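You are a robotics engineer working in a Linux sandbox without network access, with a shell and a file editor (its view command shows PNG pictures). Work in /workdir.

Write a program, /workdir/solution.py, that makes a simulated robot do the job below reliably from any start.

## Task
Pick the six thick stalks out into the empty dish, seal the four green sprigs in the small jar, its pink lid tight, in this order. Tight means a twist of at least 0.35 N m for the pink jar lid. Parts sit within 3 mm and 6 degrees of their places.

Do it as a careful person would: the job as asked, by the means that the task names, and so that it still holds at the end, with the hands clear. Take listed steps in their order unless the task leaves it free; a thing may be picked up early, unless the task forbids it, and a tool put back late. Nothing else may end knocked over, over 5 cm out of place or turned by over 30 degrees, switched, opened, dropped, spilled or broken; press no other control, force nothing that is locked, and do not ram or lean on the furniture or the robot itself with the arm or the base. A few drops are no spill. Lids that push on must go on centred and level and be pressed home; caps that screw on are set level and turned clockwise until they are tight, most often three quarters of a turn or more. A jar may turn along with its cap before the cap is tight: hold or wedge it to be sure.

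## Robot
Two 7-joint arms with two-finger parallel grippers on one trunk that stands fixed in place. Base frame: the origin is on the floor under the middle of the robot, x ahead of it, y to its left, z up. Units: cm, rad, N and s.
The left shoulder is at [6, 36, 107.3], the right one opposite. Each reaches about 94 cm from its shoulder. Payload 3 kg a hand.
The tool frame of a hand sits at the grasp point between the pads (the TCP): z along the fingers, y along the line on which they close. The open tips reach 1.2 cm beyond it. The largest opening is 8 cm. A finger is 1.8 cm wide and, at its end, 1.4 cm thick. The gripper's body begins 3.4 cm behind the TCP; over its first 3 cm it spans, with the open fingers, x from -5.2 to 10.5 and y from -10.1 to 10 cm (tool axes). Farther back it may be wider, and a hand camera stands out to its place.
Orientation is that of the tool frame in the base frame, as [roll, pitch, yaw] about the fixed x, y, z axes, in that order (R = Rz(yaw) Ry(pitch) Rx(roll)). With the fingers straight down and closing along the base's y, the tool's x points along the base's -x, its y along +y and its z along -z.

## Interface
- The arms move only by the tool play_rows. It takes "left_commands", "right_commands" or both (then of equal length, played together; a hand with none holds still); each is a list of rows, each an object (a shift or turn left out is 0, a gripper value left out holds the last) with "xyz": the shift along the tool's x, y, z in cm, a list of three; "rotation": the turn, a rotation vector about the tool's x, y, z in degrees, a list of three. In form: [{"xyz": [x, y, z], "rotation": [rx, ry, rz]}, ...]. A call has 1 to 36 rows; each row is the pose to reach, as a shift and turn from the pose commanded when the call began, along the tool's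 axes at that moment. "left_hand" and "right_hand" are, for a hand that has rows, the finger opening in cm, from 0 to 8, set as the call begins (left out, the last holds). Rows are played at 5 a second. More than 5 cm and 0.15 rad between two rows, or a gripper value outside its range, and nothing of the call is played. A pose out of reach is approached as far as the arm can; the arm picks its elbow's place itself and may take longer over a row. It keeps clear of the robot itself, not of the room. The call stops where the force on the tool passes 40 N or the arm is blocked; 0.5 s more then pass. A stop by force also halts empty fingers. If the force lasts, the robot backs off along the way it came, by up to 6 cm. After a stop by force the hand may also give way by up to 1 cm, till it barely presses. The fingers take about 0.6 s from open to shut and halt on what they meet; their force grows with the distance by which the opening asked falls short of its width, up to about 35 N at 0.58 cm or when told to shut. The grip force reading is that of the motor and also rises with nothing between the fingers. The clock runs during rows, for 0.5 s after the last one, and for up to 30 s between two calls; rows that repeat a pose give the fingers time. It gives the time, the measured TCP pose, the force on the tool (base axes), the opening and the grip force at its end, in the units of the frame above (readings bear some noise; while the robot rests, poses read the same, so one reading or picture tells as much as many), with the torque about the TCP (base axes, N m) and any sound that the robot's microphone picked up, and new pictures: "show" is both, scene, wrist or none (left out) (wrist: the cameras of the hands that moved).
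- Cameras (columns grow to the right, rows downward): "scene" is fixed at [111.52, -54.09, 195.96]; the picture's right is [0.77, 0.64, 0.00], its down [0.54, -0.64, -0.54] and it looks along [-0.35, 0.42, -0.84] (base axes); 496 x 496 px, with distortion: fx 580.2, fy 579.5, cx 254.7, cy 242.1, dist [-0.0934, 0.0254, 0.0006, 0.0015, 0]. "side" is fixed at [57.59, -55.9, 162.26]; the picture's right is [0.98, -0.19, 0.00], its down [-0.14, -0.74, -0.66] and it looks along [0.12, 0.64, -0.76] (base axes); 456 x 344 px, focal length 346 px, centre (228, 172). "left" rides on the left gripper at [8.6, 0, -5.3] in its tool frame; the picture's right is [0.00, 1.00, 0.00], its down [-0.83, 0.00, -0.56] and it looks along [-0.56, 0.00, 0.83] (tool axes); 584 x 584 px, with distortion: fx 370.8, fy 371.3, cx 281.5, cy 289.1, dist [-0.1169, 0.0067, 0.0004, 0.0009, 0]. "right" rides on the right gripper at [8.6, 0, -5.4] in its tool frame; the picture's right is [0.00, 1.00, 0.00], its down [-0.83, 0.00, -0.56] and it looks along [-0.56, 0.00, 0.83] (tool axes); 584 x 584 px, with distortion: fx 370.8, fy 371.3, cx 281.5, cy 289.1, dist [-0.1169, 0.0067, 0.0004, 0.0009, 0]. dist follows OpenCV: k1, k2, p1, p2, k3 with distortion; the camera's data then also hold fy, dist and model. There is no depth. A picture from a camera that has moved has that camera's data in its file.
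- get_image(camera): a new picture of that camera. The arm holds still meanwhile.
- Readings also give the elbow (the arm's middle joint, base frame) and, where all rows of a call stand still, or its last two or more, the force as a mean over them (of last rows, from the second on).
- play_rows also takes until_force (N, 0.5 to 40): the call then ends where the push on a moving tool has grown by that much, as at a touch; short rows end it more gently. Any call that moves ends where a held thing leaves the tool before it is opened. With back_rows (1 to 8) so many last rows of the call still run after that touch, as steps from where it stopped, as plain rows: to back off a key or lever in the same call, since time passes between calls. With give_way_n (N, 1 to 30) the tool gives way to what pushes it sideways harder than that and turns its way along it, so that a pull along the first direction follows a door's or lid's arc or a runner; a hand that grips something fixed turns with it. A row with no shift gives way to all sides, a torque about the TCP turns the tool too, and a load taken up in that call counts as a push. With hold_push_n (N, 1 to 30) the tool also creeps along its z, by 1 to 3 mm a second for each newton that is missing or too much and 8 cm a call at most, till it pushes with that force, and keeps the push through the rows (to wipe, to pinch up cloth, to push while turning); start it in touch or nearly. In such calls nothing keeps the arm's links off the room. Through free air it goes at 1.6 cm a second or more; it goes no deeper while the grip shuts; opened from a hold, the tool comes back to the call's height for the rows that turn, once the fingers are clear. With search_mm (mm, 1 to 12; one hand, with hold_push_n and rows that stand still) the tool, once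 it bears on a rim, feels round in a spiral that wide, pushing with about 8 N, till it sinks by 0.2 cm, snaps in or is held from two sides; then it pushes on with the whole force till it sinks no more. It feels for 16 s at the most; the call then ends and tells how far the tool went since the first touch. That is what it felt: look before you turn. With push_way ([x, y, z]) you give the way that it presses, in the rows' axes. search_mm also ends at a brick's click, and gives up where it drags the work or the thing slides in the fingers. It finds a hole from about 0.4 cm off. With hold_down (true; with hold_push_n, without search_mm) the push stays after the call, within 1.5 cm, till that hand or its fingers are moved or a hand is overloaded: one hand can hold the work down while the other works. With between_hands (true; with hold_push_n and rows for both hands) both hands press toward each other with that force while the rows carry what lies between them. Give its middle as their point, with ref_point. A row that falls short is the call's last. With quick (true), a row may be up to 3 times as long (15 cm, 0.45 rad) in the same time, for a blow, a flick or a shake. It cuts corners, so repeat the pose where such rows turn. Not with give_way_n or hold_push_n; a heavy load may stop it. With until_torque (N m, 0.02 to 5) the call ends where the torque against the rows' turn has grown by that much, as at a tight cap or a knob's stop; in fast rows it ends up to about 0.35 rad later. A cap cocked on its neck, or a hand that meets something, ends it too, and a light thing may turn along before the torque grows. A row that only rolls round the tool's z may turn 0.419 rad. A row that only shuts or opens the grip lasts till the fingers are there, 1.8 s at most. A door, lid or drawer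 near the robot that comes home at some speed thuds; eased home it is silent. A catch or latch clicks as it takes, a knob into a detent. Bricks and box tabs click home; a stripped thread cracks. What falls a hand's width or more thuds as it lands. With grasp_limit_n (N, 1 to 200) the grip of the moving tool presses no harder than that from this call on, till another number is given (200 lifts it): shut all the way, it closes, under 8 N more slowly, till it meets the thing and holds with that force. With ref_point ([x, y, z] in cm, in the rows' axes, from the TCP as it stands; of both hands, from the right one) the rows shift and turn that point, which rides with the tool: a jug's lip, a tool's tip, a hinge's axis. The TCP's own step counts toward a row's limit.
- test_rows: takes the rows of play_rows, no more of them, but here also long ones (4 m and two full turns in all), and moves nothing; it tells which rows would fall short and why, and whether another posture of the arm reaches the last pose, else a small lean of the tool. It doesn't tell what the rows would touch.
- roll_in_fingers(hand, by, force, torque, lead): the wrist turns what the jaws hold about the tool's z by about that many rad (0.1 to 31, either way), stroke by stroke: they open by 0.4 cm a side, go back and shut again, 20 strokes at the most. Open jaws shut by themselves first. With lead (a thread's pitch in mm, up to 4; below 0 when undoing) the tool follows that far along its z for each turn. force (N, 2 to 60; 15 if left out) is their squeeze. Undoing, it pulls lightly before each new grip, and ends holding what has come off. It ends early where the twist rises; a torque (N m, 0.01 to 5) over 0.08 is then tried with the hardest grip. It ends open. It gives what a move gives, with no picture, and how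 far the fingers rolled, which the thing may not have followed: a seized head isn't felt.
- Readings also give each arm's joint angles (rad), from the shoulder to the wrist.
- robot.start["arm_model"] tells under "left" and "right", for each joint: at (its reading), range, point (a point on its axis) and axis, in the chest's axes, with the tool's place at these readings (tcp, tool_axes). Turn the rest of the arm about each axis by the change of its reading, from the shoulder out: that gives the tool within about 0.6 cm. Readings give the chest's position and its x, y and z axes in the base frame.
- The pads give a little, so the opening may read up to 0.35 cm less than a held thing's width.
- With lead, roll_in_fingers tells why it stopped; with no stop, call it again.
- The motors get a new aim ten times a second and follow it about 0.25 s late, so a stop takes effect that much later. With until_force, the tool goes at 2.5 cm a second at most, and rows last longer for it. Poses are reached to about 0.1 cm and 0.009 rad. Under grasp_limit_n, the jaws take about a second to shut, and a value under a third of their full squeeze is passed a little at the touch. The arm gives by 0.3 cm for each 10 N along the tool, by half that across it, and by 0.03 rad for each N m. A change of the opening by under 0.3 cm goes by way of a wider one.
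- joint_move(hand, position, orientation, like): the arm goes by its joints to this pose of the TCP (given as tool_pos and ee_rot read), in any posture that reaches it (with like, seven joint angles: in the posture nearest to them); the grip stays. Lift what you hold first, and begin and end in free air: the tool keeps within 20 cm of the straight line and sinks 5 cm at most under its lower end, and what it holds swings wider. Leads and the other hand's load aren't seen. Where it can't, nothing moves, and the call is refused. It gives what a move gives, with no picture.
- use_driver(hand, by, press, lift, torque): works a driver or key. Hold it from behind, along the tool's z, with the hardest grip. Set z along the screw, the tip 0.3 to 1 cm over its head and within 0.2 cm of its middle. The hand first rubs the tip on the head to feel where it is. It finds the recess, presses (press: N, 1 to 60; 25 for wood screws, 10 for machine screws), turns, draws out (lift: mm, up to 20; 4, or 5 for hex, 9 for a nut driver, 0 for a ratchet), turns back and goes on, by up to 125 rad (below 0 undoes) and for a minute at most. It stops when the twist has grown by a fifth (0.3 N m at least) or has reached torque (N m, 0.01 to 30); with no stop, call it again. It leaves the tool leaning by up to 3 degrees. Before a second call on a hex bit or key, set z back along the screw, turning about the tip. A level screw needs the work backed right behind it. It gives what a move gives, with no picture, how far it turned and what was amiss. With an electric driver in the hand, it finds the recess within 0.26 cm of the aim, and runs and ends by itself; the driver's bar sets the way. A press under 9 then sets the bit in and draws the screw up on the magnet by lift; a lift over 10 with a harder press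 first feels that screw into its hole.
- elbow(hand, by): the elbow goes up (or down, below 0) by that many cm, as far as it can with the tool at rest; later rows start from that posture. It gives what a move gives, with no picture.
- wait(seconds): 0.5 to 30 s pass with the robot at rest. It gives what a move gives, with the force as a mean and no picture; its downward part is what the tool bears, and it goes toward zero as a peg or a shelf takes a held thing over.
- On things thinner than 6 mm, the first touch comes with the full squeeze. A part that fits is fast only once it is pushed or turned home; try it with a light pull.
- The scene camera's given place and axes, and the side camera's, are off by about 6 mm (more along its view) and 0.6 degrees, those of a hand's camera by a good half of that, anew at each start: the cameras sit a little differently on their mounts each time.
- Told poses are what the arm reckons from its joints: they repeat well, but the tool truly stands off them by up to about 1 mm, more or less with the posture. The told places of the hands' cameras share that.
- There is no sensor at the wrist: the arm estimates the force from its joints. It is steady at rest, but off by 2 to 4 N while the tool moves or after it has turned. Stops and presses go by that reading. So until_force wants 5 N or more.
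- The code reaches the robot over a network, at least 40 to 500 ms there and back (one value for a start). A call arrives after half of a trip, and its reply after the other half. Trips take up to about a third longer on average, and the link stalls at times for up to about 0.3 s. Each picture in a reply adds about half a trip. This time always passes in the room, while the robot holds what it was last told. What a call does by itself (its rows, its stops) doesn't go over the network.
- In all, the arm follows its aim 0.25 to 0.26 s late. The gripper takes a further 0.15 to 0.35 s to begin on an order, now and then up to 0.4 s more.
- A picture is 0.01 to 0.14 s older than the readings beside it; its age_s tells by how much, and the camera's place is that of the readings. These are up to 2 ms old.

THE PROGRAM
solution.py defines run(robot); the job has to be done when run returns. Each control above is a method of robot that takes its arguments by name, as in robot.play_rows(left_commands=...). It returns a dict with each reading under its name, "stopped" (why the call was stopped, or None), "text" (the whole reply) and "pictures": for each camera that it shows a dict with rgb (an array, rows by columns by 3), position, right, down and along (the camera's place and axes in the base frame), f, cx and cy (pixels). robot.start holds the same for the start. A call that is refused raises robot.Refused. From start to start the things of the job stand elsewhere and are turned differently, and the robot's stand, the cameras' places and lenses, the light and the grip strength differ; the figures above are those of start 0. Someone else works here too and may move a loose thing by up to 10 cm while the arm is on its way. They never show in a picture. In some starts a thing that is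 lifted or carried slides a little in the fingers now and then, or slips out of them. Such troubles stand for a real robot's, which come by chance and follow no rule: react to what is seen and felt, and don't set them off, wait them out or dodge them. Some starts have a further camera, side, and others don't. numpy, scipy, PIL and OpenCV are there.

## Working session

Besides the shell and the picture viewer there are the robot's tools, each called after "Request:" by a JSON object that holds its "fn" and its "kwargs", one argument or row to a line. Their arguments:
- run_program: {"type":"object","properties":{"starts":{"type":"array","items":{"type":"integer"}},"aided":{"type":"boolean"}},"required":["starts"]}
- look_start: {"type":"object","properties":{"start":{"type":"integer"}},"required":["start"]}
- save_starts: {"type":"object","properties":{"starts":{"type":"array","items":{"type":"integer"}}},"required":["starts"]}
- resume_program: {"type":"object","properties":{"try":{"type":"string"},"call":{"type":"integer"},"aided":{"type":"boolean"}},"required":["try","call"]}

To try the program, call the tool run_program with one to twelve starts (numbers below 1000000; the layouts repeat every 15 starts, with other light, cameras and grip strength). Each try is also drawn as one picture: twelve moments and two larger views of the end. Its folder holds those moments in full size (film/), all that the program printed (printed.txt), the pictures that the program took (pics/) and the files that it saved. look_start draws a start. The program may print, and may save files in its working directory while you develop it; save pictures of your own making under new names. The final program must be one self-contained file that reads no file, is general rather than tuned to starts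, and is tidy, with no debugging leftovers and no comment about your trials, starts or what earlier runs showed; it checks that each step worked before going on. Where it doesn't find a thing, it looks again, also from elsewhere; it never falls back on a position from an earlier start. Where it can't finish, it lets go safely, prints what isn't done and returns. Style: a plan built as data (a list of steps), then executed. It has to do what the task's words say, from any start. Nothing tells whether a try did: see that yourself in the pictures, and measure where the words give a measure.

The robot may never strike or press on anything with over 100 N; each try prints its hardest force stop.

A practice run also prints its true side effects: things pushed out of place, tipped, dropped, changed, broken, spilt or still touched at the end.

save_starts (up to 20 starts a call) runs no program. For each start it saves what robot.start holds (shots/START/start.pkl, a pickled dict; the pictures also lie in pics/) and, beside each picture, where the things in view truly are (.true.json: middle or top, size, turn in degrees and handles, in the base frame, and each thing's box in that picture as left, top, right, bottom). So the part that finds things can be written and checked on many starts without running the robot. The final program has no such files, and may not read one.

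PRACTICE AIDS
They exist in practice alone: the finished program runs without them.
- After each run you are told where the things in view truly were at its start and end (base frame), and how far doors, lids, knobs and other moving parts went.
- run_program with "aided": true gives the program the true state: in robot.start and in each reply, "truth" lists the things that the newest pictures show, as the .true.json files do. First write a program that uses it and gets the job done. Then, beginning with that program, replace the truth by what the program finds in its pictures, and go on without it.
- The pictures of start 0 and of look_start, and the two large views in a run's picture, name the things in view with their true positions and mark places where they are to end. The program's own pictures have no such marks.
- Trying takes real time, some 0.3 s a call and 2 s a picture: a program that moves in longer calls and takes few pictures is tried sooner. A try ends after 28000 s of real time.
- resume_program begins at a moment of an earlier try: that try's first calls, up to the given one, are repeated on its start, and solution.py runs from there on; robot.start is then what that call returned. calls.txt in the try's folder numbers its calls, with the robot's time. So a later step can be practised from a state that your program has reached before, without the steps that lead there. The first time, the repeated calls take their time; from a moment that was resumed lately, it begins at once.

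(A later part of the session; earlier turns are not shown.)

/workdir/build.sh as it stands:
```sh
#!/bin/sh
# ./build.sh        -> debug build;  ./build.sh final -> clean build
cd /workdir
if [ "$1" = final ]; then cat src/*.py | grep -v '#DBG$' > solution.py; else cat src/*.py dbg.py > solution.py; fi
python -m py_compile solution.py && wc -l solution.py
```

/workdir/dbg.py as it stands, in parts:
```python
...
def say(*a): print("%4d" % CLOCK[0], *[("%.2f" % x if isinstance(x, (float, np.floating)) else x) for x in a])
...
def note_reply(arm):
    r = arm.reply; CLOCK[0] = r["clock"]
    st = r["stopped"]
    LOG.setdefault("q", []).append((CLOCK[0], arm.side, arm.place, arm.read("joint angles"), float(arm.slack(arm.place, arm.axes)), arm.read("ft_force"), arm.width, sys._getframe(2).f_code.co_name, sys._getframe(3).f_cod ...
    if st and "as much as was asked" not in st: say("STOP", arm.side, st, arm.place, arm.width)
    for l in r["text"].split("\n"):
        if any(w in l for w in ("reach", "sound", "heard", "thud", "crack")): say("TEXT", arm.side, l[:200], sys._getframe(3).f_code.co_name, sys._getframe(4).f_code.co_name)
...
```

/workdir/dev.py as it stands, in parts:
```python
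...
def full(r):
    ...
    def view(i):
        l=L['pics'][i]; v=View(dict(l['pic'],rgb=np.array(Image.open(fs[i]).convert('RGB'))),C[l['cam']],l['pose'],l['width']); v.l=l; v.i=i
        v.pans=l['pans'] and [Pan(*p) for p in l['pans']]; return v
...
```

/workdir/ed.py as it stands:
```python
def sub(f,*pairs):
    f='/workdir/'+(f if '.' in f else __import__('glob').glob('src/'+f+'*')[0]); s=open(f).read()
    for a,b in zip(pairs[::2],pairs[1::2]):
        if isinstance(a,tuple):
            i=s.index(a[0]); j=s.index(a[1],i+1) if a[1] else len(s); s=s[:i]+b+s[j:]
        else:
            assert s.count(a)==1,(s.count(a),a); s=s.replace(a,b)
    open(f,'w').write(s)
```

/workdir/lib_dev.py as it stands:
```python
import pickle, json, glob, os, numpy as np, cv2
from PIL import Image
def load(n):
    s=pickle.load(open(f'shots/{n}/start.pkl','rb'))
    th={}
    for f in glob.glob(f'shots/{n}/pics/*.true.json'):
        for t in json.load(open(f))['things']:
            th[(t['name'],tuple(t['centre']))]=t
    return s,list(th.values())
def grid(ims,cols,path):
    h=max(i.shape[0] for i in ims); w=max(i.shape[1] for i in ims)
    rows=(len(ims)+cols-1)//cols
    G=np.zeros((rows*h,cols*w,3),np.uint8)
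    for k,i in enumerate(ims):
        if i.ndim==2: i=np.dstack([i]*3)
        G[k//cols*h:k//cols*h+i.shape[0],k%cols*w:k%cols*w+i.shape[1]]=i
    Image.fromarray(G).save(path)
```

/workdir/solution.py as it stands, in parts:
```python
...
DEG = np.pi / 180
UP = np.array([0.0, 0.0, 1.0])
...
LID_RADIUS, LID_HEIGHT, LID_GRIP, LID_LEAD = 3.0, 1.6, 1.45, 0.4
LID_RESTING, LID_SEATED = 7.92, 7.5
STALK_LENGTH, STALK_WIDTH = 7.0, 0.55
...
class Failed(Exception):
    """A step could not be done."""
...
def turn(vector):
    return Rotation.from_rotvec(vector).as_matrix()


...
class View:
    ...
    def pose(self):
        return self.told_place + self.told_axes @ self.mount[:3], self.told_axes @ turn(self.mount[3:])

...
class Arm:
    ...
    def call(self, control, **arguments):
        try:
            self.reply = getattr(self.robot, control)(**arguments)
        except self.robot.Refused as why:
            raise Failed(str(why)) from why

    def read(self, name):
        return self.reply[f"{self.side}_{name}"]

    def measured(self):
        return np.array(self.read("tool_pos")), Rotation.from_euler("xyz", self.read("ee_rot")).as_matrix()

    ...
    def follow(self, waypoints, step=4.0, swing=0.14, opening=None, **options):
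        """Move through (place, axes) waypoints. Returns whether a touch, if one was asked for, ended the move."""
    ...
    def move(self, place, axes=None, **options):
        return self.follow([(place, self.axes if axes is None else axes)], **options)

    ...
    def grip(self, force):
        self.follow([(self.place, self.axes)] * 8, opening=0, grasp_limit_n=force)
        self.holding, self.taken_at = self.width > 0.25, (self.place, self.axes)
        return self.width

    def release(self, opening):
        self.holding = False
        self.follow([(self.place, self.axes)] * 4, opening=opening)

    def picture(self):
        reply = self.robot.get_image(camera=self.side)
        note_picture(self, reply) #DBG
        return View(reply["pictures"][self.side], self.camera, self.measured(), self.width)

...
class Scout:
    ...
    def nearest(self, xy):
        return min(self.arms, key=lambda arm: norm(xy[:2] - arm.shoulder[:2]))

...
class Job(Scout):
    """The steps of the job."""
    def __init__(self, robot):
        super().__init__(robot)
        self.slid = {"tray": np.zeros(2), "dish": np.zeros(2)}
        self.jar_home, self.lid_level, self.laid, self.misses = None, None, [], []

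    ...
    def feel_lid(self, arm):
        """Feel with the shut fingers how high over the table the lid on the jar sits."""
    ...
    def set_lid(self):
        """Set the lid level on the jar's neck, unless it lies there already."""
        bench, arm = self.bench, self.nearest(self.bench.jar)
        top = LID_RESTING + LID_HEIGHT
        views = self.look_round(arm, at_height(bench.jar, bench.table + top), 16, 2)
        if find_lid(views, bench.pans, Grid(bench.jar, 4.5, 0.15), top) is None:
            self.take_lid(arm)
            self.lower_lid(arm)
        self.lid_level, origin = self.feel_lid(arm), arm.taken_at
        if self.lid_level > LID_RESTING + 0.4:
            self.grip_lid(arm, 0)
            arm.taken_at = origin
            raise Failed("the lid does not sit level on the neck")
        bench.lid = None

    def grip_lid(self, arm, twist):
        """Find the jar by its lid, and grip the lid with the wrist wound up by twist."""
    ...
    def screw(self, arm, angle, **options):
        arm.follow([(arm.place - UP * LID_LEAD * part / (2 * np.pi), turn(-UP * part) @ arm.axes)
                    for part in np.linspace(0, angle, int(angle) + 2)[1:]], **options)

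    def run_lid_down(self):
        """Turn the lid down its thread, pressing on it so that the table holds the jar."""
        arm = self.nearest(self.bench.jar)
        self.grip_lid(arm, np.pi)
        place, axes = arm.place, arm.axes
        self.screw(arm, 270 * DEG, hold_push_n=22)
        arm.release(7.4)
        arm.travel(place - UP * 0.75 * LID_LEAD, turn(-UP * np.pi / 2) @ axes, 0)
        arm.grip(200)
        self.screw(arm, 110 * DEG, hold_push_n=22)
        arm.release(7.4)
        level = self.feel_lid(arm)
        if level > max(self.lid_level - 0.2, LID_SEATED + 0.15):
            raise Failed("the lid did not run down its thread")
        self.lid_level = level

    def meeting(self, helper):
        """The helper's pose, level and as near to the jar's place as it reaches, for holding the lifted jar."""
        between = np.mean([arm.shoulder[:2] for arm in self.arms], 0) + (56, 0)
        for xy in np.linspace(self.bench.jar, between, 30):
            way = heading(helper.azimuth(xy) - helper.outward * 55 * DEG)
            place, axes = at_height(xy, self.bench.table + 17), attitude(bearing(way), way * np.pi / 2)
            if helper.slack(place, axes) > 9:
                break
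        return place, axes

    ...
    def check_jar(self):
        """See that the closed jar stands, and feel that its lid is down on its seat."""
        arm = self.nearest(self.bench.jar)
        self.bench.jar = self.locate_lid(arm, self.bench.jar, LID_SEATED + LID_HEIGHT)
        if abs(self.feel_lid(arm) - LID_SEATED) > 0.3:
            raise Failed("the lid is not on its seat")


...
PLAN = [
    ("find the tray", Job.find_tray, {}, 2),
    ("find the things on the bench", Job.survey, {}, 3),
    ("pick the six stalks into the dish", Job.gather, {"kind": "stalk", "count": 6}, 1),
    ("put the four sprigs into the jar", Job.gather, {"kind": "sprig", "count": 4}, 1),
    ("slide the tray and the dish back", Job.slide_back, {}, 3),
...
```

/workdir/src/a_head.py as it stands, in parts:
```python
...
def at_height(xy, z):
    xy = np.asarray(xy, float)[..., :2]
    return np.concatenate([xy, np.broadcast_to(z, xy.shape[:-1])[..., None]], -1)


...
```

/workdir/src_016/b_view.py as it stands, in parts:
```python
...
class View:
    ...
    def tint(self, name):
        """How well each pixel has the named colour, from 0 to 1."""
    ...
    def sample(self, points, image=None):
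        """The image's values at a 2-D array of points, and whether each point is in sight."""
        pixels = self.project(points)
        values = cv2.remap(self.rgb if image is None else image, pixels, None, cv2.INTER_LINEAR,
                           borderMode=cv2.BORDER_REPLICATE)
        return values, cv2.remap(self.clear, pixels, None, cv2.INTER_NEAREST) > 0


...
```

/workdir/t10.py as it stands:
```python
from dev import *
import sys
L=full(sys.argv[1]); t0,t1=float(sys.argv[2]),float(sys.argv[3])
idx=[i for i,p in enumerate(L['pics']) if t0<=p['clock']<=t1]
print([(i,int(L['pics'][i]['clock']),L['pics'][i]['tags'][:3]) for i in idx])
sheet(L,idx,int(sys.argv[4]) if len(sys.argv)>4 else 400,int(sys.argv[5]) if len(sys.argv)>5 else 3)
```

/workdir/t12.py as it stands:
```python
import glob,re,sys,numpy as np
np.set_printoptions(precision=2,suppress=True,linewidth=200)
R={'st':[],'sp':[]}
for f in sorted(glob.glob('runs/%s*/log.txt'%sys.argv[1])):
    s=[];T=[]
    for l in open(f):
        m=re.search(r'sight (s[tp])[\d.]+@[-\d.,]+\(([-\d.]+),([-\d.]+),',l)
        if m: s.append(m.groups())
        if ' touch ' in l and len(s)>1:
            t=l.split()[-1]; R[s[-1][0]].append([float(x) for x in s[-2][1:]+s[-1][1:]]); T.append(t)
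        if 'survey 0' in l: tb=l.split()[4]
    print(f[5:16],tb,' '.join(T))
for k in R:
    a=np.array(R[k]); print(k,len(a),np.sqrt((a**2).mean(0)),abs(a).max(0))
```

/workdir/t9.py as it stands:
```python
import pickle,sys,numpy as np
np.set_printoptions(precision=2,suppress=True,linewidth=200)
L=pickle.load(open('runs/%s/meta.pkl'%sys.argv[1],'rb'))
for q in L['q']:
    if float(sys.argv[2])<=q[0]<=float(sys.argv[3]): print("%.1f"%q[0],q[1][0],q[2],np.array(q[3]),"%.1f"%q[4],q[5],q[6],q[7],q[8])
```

```bash
cd /workdir; cat > e1.py <<'E'
from ed import sub
sub('h',
('''    def run_lid_down(''','''    def meeting('''),'''    def run_lid_down(self):
        """Turn the lid down till it is near its seat, pressing on it so that the table holds the jar."""
        arm = self.nearest(self.bench.jar)
        self.grip_lid(arm, np.pi)
        self.screw(arm, 270 * DEG, hold_push_n=22)
        arm.release(7.4)
        arm.rest()
        self.lid_level = self.feel_lid(arm)
        if self.lid_level > self.lid_seat + 0.15:
            raise Failed("the lid is not yet near its seat")

''',
'''        bench.lid = None

    def grip_lid''','''        bench.lid, self.lid_seat = None, self.lid_level - LID_RESTING + LID_SEATED

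    def grip_lid''',
'''        self.jar_home, self.lid_level, self.laid, self.misses = None, None, [], []''','''        self.jar_home = self.lid_level = self.lid_seat = None
        self.laid, self.misses = [], []''',
'''abs(self.feel_lid(arm) - LID_SEATED) > 0.3''','''self.feel_lid(arm) > self.lid_seat + 0.2''')
sub('a','LID_RESTING, LID_SEATED = 7.92, 7.5','LID_RESTING, LID_SEATED = 7.9, 7.51')
sub('c','''    def picture(self):''','''    def rest(self):
        """Let the arm settle after a press, which has shifted its commanded pose."""
        say("REST", self.place, self.measured()[0]) #DBG
        self.call("wait", seconds=2)
        self.place, self.axes = self.measured()
        say("REST", self.place) #DBG

    def picture(self):''')
sub('dbg.py','arm.side, arm.place, arm.read("joint','arm.side, arm.measured()[0], arm.read("joint')
E
python e1.py && ./build.sh && cat >> solution.py <<'E'
PLAN[:]=[p for p in PLAN if p[1] is not Job.gather]
E
```

```text
1763 solution.py
```

Request:
{"fn": "run_program", "kwargs": {
  "starts": [65,67],
  "aided": true
}}

```text
start 65: the program ran to its end; ended at 282 s after 130 calls; force stops 0; side effects: none; picture: runs/020_start65/film.png
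truly, at the start (base frame, cm): empty steel dish middle [69.0, -22.3, 77.5], turned 97.0 degrees; thick stalk middle [79.4, 28.3, 76.3], turned -100.0 degrees; thick stalk middle [65.1, 26.2, 76.3], turned -161.0 degrees; thick stalk middle [71.0, -3.0, 76.6], turned 40.0 degrees; thick stalk middle [62.6, 0.9, 76.6], turned -107.0 degrees; thick stalk middle [70.5, 3.2, 76.6], turned 18.0 degrees; thick stalk middle [54.6, 12.8, 76.3], turned -107.0 degrees; sample jar middle [81.6, 37.7, 80.4], turned -6.0 degrees; green sprig middle [71.9, 26.4, 76.9], turned -142.0 degrees; green sprig middle [83.9, 13.1, 76.9], turned 171.0 degrees; green sprig middle [58.2, 26.7, 76.9], turned 69.0 degrees; green sprig middle [82.8, 1.7, 76.9], turned 94.0 degrees; pink jar lid middle [64.2, 33.9, 76.8], turned -97.0 degrees; teapot lid middle [81.0, -58.3, 101.4], turned -80.0 degrees; teapot middle [81.0, -58.0, 95.7], turned -80.0 degrees; picking tray middle [67.5, 6.0, 78.2], turned 0.0 degrees
truly, at the end (base frame, cm): empty steel dish middle [69.0, -22.3, 77.5], turned 97.0 degrees; thick stalk middle [79.4, 28.3, 76.3], turned -100.0 degrees; thick stalk middle [65.1, 26.2, 76.3], turned -161.0 degrees; thick stalk middle [71.0, -3.0, 76.6], turned 40.0 degrees; thick stalk middle [62.6, 0.9, 76.6], turned -107.0 degrees; thick stalk middle [70.5, 3.2, 76.6], turned 18.0 degrees; sample jar middle [80.9, 51.6, 78.9], turned -178.0 degrees; green sprig middle [71.9, 26.4, 76.9], turned -142.0 degrees; green sprig middle [83.9, 13.1, 76.9], turned 171.0 degrees; green sprig middle [58.2, 26.7, 76.9], turned 69.0 degrees; green sprig middle [82.8, 1.7, 76.9], turned 94.0 degrees; pink jar lid middle [80.8, 55.6, 78.9], turned -178.0 degrees; teapot lid middle [81.0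, -58.3, 101.4], turned -80.0 degrees; small screw lid middle [86.0, 26.0, 76.7], turned -90.0 degrees; teapot middle [81.0, -58.0, 95.7], turned -80.0 degrees; open packing jar middle [92.5, 18.5, 81.2], turned -75.0 degrees
truly, parts that move: scale tare button slides from 0 (shut) to 2 (open) mm: -0 at the start, -0 to -0 on the way, -0 at the end
Could not run the lid down its thread: the arm fell short.
Could not run the lid down its thread: the lid is not in sight.
Could not run the lid down its thread: the lid is not in sight.
Not done: run the lid down its thread; tighten the lid; check the closed jar; take the hands away. | real 290s cpu 20s pics 52

start 67: the program ran to its end; ended at 328 s after 139 calls; force stops 0; side effects: none; picture: runs/020_start67/film.png
truly, at the start (base frame, cm): empty steel dish middle [69.0, -26.7, 77.5], turned -91.0 degrees; thick stalk middle [63.4, -2.7, 76.6], turned -98.0 degrees; thick stalk middle [75.7, -14.8, 76.3], turned -161.0 degrees; thick stalk middle [81.9, 16.9, 76.3], turned 149.0 degrees; thick stalk middle [82.8, 1.1, 76.3], turned -72.0 degrees; thick stalk middle [66.3, 41.2, 76.3], turned -61.0 degrees; thick stalk middle [60.3, 3.0, 76.6], turned 97.0 degrees; sample jar middle [74.6, 29.7, 80.4], turned 154.0 degrees; green sprig middle [59.0, 31.0, 76.9], turned -115.0 degrees; green sprig middle [55.0, 9.3, 76.9], turned -100.0 degrees; green sprig middle [58.3, 23.7, 76.9], turned 14.0 degrees; green sprig middle [70.2, 6.7, 77.2], turned -16.0 degrees; pink jar lid middle [66.3, 27.6, 76.8], turned -83.0 degrees; picking tray middle [67.5, 6.0, 78.2], turned 0.0 degrees; small screw lid middle [86.0, 26.0, 76.7], turned -90.0 degrees; open packing jar middle [92.5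, 18.5, 81.2], turned -75.0 degrees
truly, at the end (base frame, cm): empty steel dish middle [69.0, -26.7, 77.5], turned -91.0 degrees; thick stalk middle [75.7, -14.8, 76.3], turned -161.0 degrees; thick stalk middle [81.9, 16.9, 76.3], turned 149.0 degrees; thick stalk middle [82.8, 1.1, 76.3], turned -72.0 degrees; thick stalk middle [66.3, 41.2, 76.3], turned -61.0 degrees; sample jar middle [78.5, 35.8, 80.4], turned 43.0 degrees; green sprig middle [59.0, 31.0, 76.9], turned -115.0 degrees; green sprig middle [55.0, 9.3, 76.9], turned -100.0 degrees; green sprig middle [58.3, 23.7, 76.9], turned 14.0 degrees; green sprig middle [70.2, 6.7, 77.2], turned -16.0 degrees; pink jar lid middle [78.5, 35.8, 84.3], turned -128.0 degrees; small screw lid middle [86.0, 26.0, 76.7], turned -90.0 degrees; teapot lid middle [81.0, -58.3, 101.4], turned -80.0 degrees; open packing jar middle [92.5, 18.5, 81.2], turned -75.0 degrees; teapot middle [81.0, -58.0, 95.7], turned -80.0 degrees; scale tare button middle [102.1, 43.5, 77.7], slid to -0.0 (shut 0.0, open 0.2)
truly, parts that move: scale tare button slides from 0 (shut) to 2 (open) mm: -0 at the start, -0 to -0 on the way, -0 at the end
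Could not run the lid down its thread: the arm fell short.
Could not run the lid down its thread: the arm fell short.
Could not run the lid down its thread: the arm fell short.
Not done: run the lid down its thread; tighten the lid; check the closed jar; take the hands away. | real 335s cpu 18s pics 45
```

```bash
cd /workdir; grep -E "REST|TEXT|STOP" runs/020_start6[57]/log.txt | cut -c1-200; python t9.py 020_start65 185 215;  python t9.py 020_start67 225 250; grep -n "play_rows" runs/020_start65/calls.txt | sed -n 60,62p
```

```text
runs/020_start65/log.txt: 204 REST [81.52 37.72 85.02] [81.72 37.73 84.95]
runs/020_start65/log.txt: 204 REST [81.72 37.73 84.95]
runs/020_start65/log.txt: 217 TEXT left heard: thud go look
runs/020_start67/log.txt: 260 REST [77.82 35.93 85.06] [78.04 35.98 85.13]
runs/020_start67/log.txt: 260 REST [78.04 35.98 85.13]
runs/020_start67/log.txt: 291 REST [78.06 36.   85.06] [78.24 35.95 85.16]
runs/020_start67/log.txt: 291 REST [78.24 35.95 85.16]
runs/020_start67/log.txt: 322 REST [78.2  35.92 85.06] [78.42 35.8  85.27]
runs/020_start67/log.txt: 322 REST [78.42 35.79 85.27]
185.4 l [82.18 39.73 98.31] [-0.25  0.83  0.28  1.08 -0.1   1.26  0.79] 3.2 [0.8, -1.9, -1.5] 0.0 travel go
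188.7 l [81.46 37.82 90.32] [-0.1   0.84  0.11  1.23 -0.09  1.07  1.73] 5.1 [1.8, -1.3, -2.3] 7.63 travel go
191.7 l [81.48 37.7  85.26] [-0.09  0.92  0.1   1.23 -0.09  0.99  1.74] 5.2 [1.1, 1.0, -0.6] 7.63 move lower
194.4 l [81.47 37.7  85.26] [-0.09  0.92  0.1   1.24 -0.09  0.99  1.74] 5.2 [-0.3, 1.1, -0.8] 5.86 grip take_round
202.1 l [81.71 37.7  84.92] [-0.48  1.09  0.74  1.19 -0.73  1.12 -2.71] 5.2 [-5.2, 1.2, 21.9] 5.86 screw run_lid_down
204.8 l [81.72 37.73 84.95] [-0.48  1.09  0.74  1.19 -0.73  1.12 -2.71] 5.2 [-5.2, 2.3, 2.1] 7.37 release run_lid_down
209.0 l [81.4  37.65 88.85] [-0.49  1.03  0.76  1.19 -0.69  1.19 -2.73] 5.3 [-5.4, 0.9, 1.6] 7.37 travel go
209.8 l [81.37 37.66 90.22] [-0.5   1.01  0.77  1.19 -0.68  1.21 -2.73] 5.2 [-3.6, 1.5, 1.2] 7.37 move let_go
211.8 l [79.56 35.71 98.28] [-0.48  0.73  0.69  1.41 -0.63  1.1  -1.99] 8.5 [-3.9, 1.6, 2.1] 7.37 travel go
225.9 l [77.79 35.93 89.93] [-0.39  0.78  0.51  1.46 -0.41  1.01 -0.56] 8.9 [-2.1, -0.4, 0.2] 0.0 move feel_lid
229.3 l [79.81 37.89 98.26] [-0.21  0.81  0.26  1.08 -0.09  1.38  0.79] 3.3 [-4.1, 0.9, 0.0] 0.0 travel go
235.4 l [75.8  33.96 98.27] [-0.56  0.62  0.75  1.62 -0.63  1.01 -1.95] 12.2 [2.4, -1.8, 1.3] 0.0 travel go
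244.1 l [77.8 35.9 89.9] [-0.06  0.71  0.07  1.47 -0.05  0.97  1.72] 8.8 [-6.5, -0.4, -1.5] 7.57 travel go
246.9 l [77.78 35.98 85.38] [-0.05  0.78  0.07  1.47 -0.05  0.89  1.72] 8.8 [1.0, 0.5, 1.8] 7.57 move lower
249.6 l [77.78 35.98 85.4 ] [-0.05  0.78  0.07  1.47 -0.05  0.9   1.72] 8.8 [0.6, 0.3, 1.0] 5.88 grip take_round
97:97 220.0 s play_rows
99:99 224.5 s play_rows
101:101 229.0 s play_rows
```

```bash
cd /workdir; python t10.py 020_start65 183 226 380 3
```

```text
[(33, 185, ['look', 'look_round', 'locate_lid']), (34, 211, ['look', 'look_round', 'locate_lid']), (35, 217, ['look', 'look_round', 'locate_lid']), (36, 220, ['look', 'look_round', 'locate_lid']), (37, 224, ['look', 'look_round', 'locate_lid'])]
```

View /workdir/v/a.png

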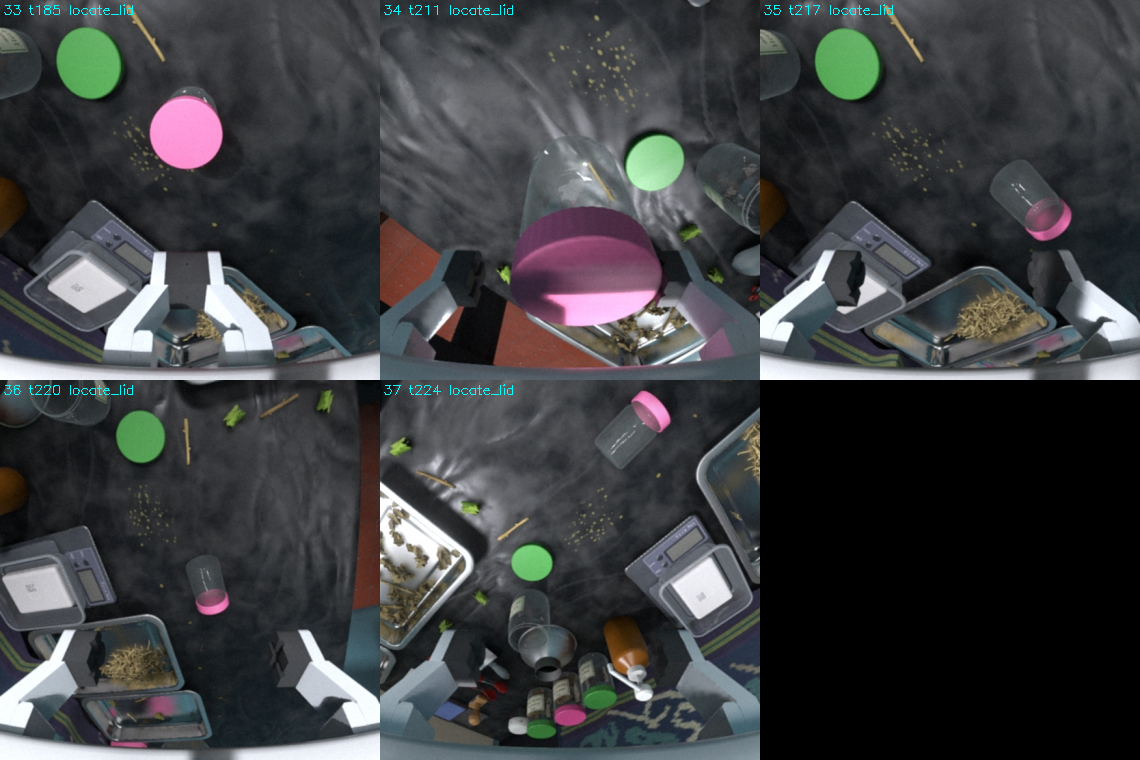

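```bash
cd /workdir; cat > t11.py <<'E'
from dev import *
L=full('020_start65'); v=L['view'](34); place,axes=v.tool_pose
for t in v.l['truth']:
    if t['name'] in('pink jar lid','sample jar'): print(t['name'],(np.array(t['centre'])-place)@axes, v.opening)
a=cv2.resize(v.rgb[330:530,330:560],None,fx=3,fy=3,interpolation=cv2.INTER_CUBIC); b=cv2.resize(L['view'](35).rgb[330:530,330:560],None,fx=3,fy=3,interpolation=cv2.INTER_CUBIC)
grid([np.uint8(255*(x/255)**.6) for x in(a,b)],2,'v/a.png')
E
python t11.py
```

```text
sample jar [-0.04  0.69  4.52] 7.37
pink jar lid [-0.    0.82  0.48] 7.37
```

View /workdir/v/a.png

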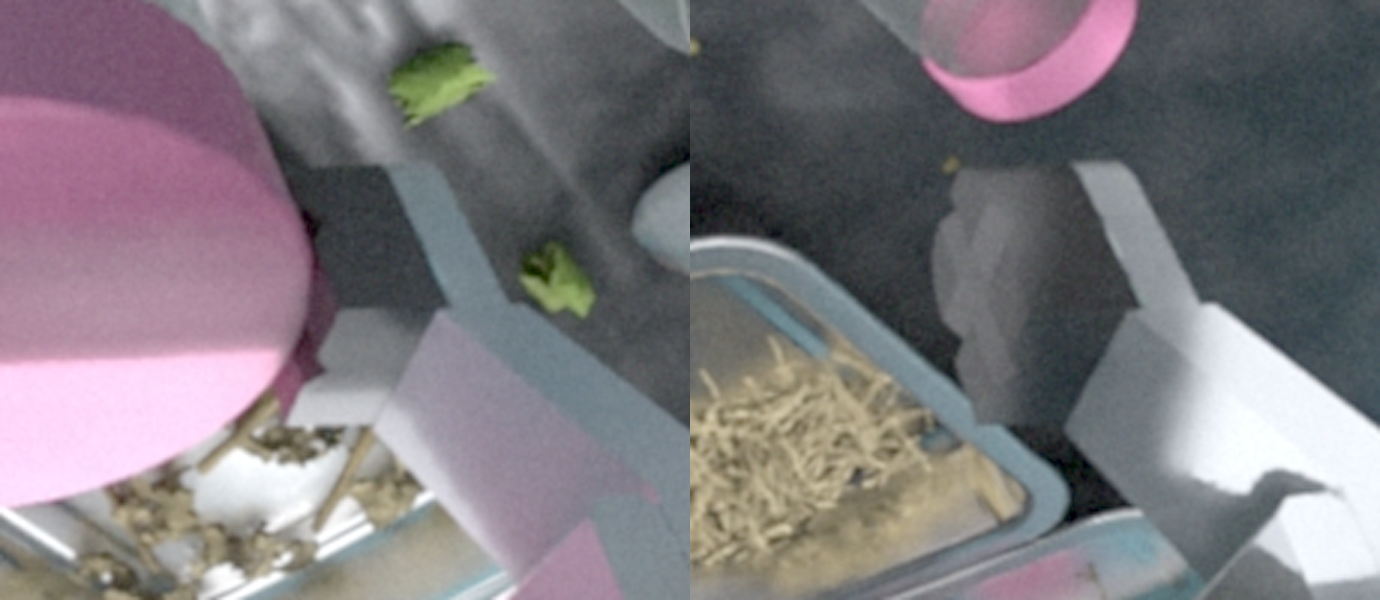

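```bash
cd /workdir; cat > e1.py <<'E'
from ed import sub
sub('c',('''    def rest(self):''','''    def picture(self):'''),'''    def unpress(self):
        """Take back the depth that a press has left in the commanded pose."""
        with suppress(Failed):
            self.move(self.place + 1.1 * UP)
        self.place, self.axes = self.measured()

''')
sub('h','arm.rest()','arm.unpress()')
E
python e1.py && ./build.sh && cat >> solution.py <<'E'
def cycles(self):
    arm=self.nearest(self.bench.jar)
    def lid():
        arm.picture(); c=np.array(TRUTH["pink jar lid"][-1]["centre"]); p,a=arm.measured(); return c,(c-p)@a
    self.grip_lid(arm,np.pi); out=[]
    for k in range(16):
        press=[22,22,0,22][k//2%4]; force=[200,200,200,18][k//2%4]
        if k:
            c,_=lid(); arm.move(c+UP*.65,step=.4); arm.grip(force)
        ang=(200 if k%2==0 else -190)*DEG
        arm.follow([(arm.place - UP * LID_LEAD * part / (2 * np.pi), turn(-UP * part) @ arm.axes) for part in np.linspace(0, ang, 6)[1:]], **({"hold_push_n":press} if press else {}))
        arm.release(8); c,o=lid(); s="%d/%d:%.1f"%(press,force,o[1])
        if press: arm.unpress()
        for remedy in range(4):
            if abs(o[1])<.6: break
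            p=arm.place
            if remedy==1: arm.move(p-UP*.6,step=.2)
            if remedy==2: arm.follow([(p-UP*1.0,turn(UP*.5*(-1)**k)@arm.axes),(p-UP*1.0,arm.axes)],step=.3)
            if remedy==3: arm.grip(8); arm.release(8)
            arm.move(p+UP*.6,step=.3); c2,o2=lid(); arm.move(p,step=.3)
            s+="[%d %.1f]"%(remedy,c2[2]-c[2])
            if c2[2]-c[2]<.15: break
        out.append(s)
    print("\n"+" ".join(out)); raise SystemError
PLAN[:]=[p for p in PLAN[:6] if p[1] is not Job.gather]+[("x",cycles,{},1)]
E
```

```text
1762 solution.py
```

Request:
{"fn": "run_program", "kwargs": {
  "starts": [65,70,48],
  "aided": true
}}

```text
start 65: the program ran to its end; ended at 417 s after 208 calls; force stops 0; side effects: none; picture: runs/021_start65/film.png
truly, at the start (base frame, cm): empty steel dish middle [69.0, -22.3, 77.5], turned 97.0 degrees; thick stalk middle [79.4, 28.3, 76.3], turned -100.0 degrees; thick stalk middle [65.1, 26.2, 76.3], turned -161.0 degrees; thick stalk middle [71.0, -3.0, 76.6], turned 40.0 degrees; thick stalk middle [62.6, 0.9, 76.6], turned -107.0 degrees; thick stalk middle [70.5, 3.2, 76.6], turned 18.0 degrees; thick stalk middle [54.6, 12.8, 76.3], turned -107.0 degrees; sample jar middle [81.6, 37.7, 80.4], turned -6.0 degrees; green sprig middle [71.9, 26.4, 76.9], turned -142.0 degrees; green sprig middle [83.9, 13.1, 76.9], turned 171.0 degrees; green sprig middle [58.2, 26.7, 76.9], turned 69.0 degrees; green sprig middle [82.8, 1.7, 76.9], turned 94.0 degrees; pink jar lid middle [64.2, 33.9, 76.8], turned -97.0 degrees; teapot lid middle [81.0, -58.3, 101.4], turned -80.0 degrees; teapot middle [81.0, -58.0, 95.7], turned -80.0 degrees; picking tray middle [67.5, 6.0, 78.2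], turned 0.0 degrees
truly, at the end (base frame, cm): empty steel dish middle [69.0, -22.3, 77.5], turned 97.0 degrees; thick stalk middle [79.4, 28.3, 76.3], turned -100.0 degrees; thick stalk middle [65.1, 26.2, 76.3], turned -161.0 degrees; thick stalk middle [71.0, -3.0, 76.6], turned 40.0 degrees; thick stalk middle [70.5, 3.2, 76.6], turned 18.0 degrees; thick stalk middle [54.6, 12.8, 76.3], turned -107.0 degrees; sample jar middle [83.9, 35.3, 80.4], turned -17.0 degrees; green sprig middle [71.9, 26.4, 76.9], turned -142.0 degrees; green sprig middle [83.9, 13.1, 76.9], turned 171.0 degrees; green sprig middle [58.2, 26.7, 76.9], turned 69.0 degrees; green sprig middle [82.8, 1.7, 76.9], turned 94.0 degrees; pink jar lid middle [83.9, 35.3, 84.6], turned -174.0 degrees; small screw lid middle [86.0, 26.0, 76.7], turned -90.0 degrees; open packing jar middle [92.5, 18.5, 81.2], turned -75.0 degrees; scale tare button middle [102.1, 43.5, 77.7], slid to -0.0 (shut 0.0, open 0.2); teapot lid middle [81.0, -58.3, 101.4], turned -80.0 degrees
truly, parts that move: scale tare button slides from 0 (shut) to 2 (open) mm: -0 at the start, -0 to -0 on the way, -0 at the end
SystemError | real 785s cpu 25s pics 70

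start 70: the program ran to its end; ended at 466 s after 204 calls; force stops 0; side effects: none; picture: runs/021_start70/film.png
truly, at the start (base frame, cm): empty steel dish middle [73.7, -14.6, 77.5], turned -114.0 degrees; thick stalk middle [77.5, 16.0, 76.6], turned -98.0 degrees; thick stalk middle [73.1, 18.9, 76.6], turned 82.0 degrees; thick stalk middle [86.4, 12.8, 76.3], turned -132.0 degrees; thick stalk middle [59.0, 7.0, 76.3], turned 84.0 degrees; thick stalk middle [64.8, 8.4, 76.6], turned -100.0 degrees; thick stalk middle [77.9, 38.4, 76.3], turned -26.0 degrees; sample jar middle [75.0, 46.9, 80.4], turned 70.0 degrees; green sprig middle [84.6, 43.0, 76.9], turned -160.0 degrees; green sprig middle [86.8, 28.0, 76.9], turned 57.0 degrees; green sprig middle [76.6, 22.8, 77.2], turned -95.0 degrees; green sprig middle [72.1, 7.7, 77.2], turned -90.0 degrees; pink jar lid middle [67.8, 40.3, 76.8], turned -71.0 degrees
truly, at the end (base frame, cm): empty steel dish middle [73.7, -14.6, 77.5], turned -114.0 degrees; thick stalk middle [86.4, 12.8, 76.3], turned -132.0 degrees; thick stalk middle [59.0, 7.0, 76.3], turned 84.0 degrees; thick stalk middle [77.9, 38.4, 76.3], turned -26.0 degrees; sample jar middle [76.8, 44.9, 80.4], turned 46.0 degrees; green sprig middle [84.6, 43.0, 76.9], turned -160.0 degrees; green sprig middle [86.8, 28.0, 76.9], turned 57.0 degrees; green sprig middle [76.6, 22.8, 77.2], turned -95.0 degrees; green sprig middle [72.1, 7.7, 77.2], turned -90.0 degrees; pink jar lid middle [76.8, 44.9, 84.6], turned -146.0 degrees; small screw lid middle [91.0, 36.0, 76.7], turned -90.0 degrees; open packing jar middle [97.5, 28.5, 81.2], turned -75.0 degrees; teapot lid middle [86.1, -48.3, 101.4], turned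 -80.0 degrees; teacup middle [81.0, -68.0, 94.1], turned -110.0 degrees; picking tray middle [72.5, 16.0, 78.2], turned 0.0 degrees; teapot middle [86.0, -48.0, 95.7], turned -80.0 degrees
SystemError | real 824s cpu 24s pics 69

start 48: the program ran to its end; ended at 470 s after 198 calls; force stops 0; side effects: none; picture: runs/021_start48/film.png
truly, at the start (base frame, cm): empty steel dish middle [62.0, -18.4, 77.5], turned 2.0 degrees; thick stalk middle [74.6, 11.6, 76.6], turned 108.0 degrees; thick stalk middle [73.2, 20.4, 76.6], turned 113.0 degrees; thick stalk middle [64.5, 0.4, 76.6], turned 167.0 degrees; thick stalk middle [54.5, 5.3, 76.3], turned -87.0 degrees; thick stalk middle [55.0, 43.9, 76.3], turned 37.0 degrees; thick stalk middle [63.5, 11.1, 76.6], turned -127.0 degrees; sample jar middle [76.4, 37.4, 80.4], turned -4.0 degrees; green sprig middle [82.9, 21.3, 76.9], turned -131.0 degrees; green sprig middle [61.3, 47.4, 76.9], turned 130.0 degrees; green sprig middle [69.3, 31.0, 76.9], turned -68.0 degrees; green sprig middle [53.6, 15.2, 76.9], turned -110.0 degrees; pink jar lid middle [62.7, 34.7, 76.8], turned -89.0 degrees; picking tray middle [67.5, 11.0, 78.2], turned 0.0 degrees; batch card middle [88.5, -20.0, 76.1], turned -87.0 degrees; teapot middle [81.0, -53.0, 95.7], turned -80.0 degrees
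truly, at the end (base frame, cm): empty steel dish middle [62.0, -18.4, 77.5], turned 2.0 degrees; thick stalk middle [54.5, 5.3, 76.3], turned -87.0 degrees; thick stalk middle [55.0, 43.9, 76.3], turned 37.0 degrees; thick stalk middle [63.5, 11.1, 76.6], turned -127.0 degrees; sample jar middle [79.8, 38.8, 80.4], turned -9.0 degrees; green sprig middle [82.9, 21.3, 76.9], turned -131.0 degrees; green sprig middle [61.3, 47.4, 76.9], turned 130.0 degrees; green sprig middle [69.3, 31.0, 76.9], turned -68.0 degrees; green sprig middle [53.6, 15.2, 76.9], turned -110.0 degrees; pink jar lid middle [79.8, 38.8, 84.6], turned -167.0 degrees; small screw lid middle [86.0, 31.0, 76.7], turned -90.0 degrees; open packing jar middle [92.5, 23.5, 81.2], turned -75.0 degrees; teapot lid middle [81.0, -53.3, 101.4], turned -80.0 degrees; scale tare button middle [102.1, 48.5, 77.7], slid to -0.0 (shut 0.0, open 0.2); teapot middle [81.0, -53.0, 95.7], turned -80.0 degrees; scale power button middle [104.3, 48.5, 77.7], slid to -0.0 (shut 0.0, open 0.2)
truly, parts that move: scale tare button slides from 0 (shut) to 2 (open) mm: -0 at the start, -0 to -0 on the way, -0 at the end; scale power button slides from 0 (shut) to 2 (open) mm: -0 at the start, -0 to -0 on the way, -0 at the end
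SystemError | real 831s cpu 23s pics 67
```

```bash
cd /workdir; grep -h -E "^22/|Could|TEXT|STOP" runs/021_*/log.txt
```

```text
22/200:0.0 22/200:-0.0 22/200:-0.0 22/200:-1.0[0 -0.1] 0/200:-0.1 0/200:0.1 22/18:0.0 22/18:-0.1 22/200:0.2 22/200:1.1[0 -0.1] 22/200:-0.4 22/200:-0.0 0/200:-0.0 0/200:0.3 22/18:-0.1 22/18:-0.0
22/200:0.1 22/200:-0.0 22/200:0.2 22/200:-0.1 0/200:-1.0[0 0.3][1 0.0] 0/200:1.0[0 0.0] 22/18:0.1 22/18:-0.1 22/200:1.1[0 0.0] 22/200:-0.1 22/200:0.2 22/200:-0.1 0/200:0.0 0/200:-0.1 22/18:0.4 22/18:-1.1[0 0.0]
22/200:0.1 22/200:0.0 22/200:0.1 22/200:1.0[0 -0.1] 0/200:0.0 0/200:0.1 22/18:0.2 22/18:0.2 22/200:0.8[0 0.0] 22/200:-0.2 22/200:0.1 22/200:0.9[0 0.0] 0/200:1.1[0 0.0] 0/200:-0.2 22/18:0.0 22/18:0.1
```

```bash
cd /workdir; cat > e1.py <<'E'
from ed import sub
sub('b','''

class Grid:''','''
    def in_hand(self, colour, grid, z):
        """The tint on a grid that lies across the tool at this z, in tool axes."""
        place, axes = self.tool_pose
        return self.sample(place + at_height(grid.xy, z) @ axes.T, self.tint(colour))[0]


class Grid:''')
sub('g','''        tan = np.min([view.sample(view.tool_pose[0] + at_height(grid.xy, 0.8) @ view.tool_pose[1].T,
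                                  view.tint("tan"))[0] for view in views], 0)
''','''        tan = np.min([view.in_hand("tan", grid, 0.8) for view in views], 0)
''')
sub('h','''        arm.release(8)
        arm.move(at_height(arm.place, self.ceiling), step=2)
        bench.jar = spot''','''        self.leave_round(arm)
        bench.jar = spot''',
'''    def stand_jar(''','''    def leave_round(self, arm):
        """Let go of the standing jar or its lid. A dip wipes it off a pad, till the lid is seen clear of both."""
        grid, aside = Grid((0, 0), (2, 4.2), 0.05), 0.0
        arm.release(8)
        for _ in range(4):
            place = arm.place + aside * arm.axes[:, 1]
            arm.follow([(goal, arm.axes) for goal in (arm.place - 0.6 * UP, place - 0.6 * UP, place)], step=0.2)
            pink = arm.picture().in_hand("pink", grid, 0) > 0.4
            aside = grid.xy[pink, 1].mean() if pink.mean() > 0.3 else 0.0
            say("aside", aside, pink.mean()) #DBG
            if abs(aside) < 0.6:
                break
        arm.move(at_height(arm.place, self.ceiling), step=1)

    def stand_jar(''',
'''                arm.release(7.4)
                return
''','''                self.leave_round(arm)
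                return
''',
'''        arm.release(7.4)
        arm.unpress()
''','''        self.leave_round(arm)
''')
sub('c',('''    def unpress(self):''','''    def picture(self):'''),'',
'''        self.holding = False
        self.follow([(self.place, self.axes)] * 4, opening=opening)
''','''        """Open the fingers, and take back the depth that a press has left in the commanded pose."""
        pressed, self.holding = self.pressing, False
        self.follow([(self.place, self.axes)] * 4, opening=opening)
        if pressed:
            with suppress(Failed):
                self.move(self.place + 1.1 * UP)
            self.place, self.axes = self.measured()
''',
'''    def call(self, control, **arguments):
''','''    def call(self, control, **arguments):
        self.pressing = "hold_push_n" in arguments
''',
'''self.reply, self.holding, self.taken_at = robot.start, False, None''','''self.reply, self.holding, self.pressing, self.taken_at = robot.start, False, False, None''')
E
python e1.py; cat > t11.py <<'E'
from dev import *
g=Grid((0,0),(2,4.2),.05)
for r in('021_start65','021_start70','021_start48'):
    L=full(r); o=[]
    for i in L['idx']('lid','cycles'):
        v=L['view'](i); place,axes=v.tool_pose; t=[t for t in v.l['truth'] if t['name']=='pink jar lid']
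        if not t: continue
        c=(np.array(t[0]['centre'])-place)@axes; p=v.in_hand('pink',g,0)>.4; o.append((c[1],g.xy[p,1].mean(),p.mean()))
    o=np.array(o); print(len(o),abs(o[:,0]-o[:,1]).max(),o[:,2].min(),o[abs(o[:,0])>.7][:,:2].ravel())
E
python t11.py; grep -h -B0 -E "slipped" runs/01[4-8]*/log.txt | cut -c1-100
```

```text
36 0.1928264229678866 0.5746219592373438 [-0.99 -1.03 -0.98 -1.06 -0.96 -0.96 -0.89 -1.02  0.96  0.98  0.96  0.93  0.99  0.98  1.11  1.1   1.07  1.07  1.1   1.04 -1.12 -1.09 -1.14 -1.11]
35 0.20939798833834555 0.6326977865439404 [0.99 1.09 0.81 0.87 0.99 1.01 1.02 0.99 0.89 0.82 1.13 1.07 1.14 1.01 1.12 1.03]
33 0.32498622117143217 0.6787931916137044 [-1.02 -1.06 -1.   -0.94 -1.02 -1.    1.07  0.93  0.72  0.58]
 163 SETBACK the load slipped out of the fingers
--
 219 SETBACK the load slipped out of the fingers
--
Could not run the lid down its thread: the load slipped out of the fingers.
--
 156 SETBACK the load slipped out of the fingers
```

```bash
cd /workdir; ./build.sh
```

```text
1778 solution.py
```

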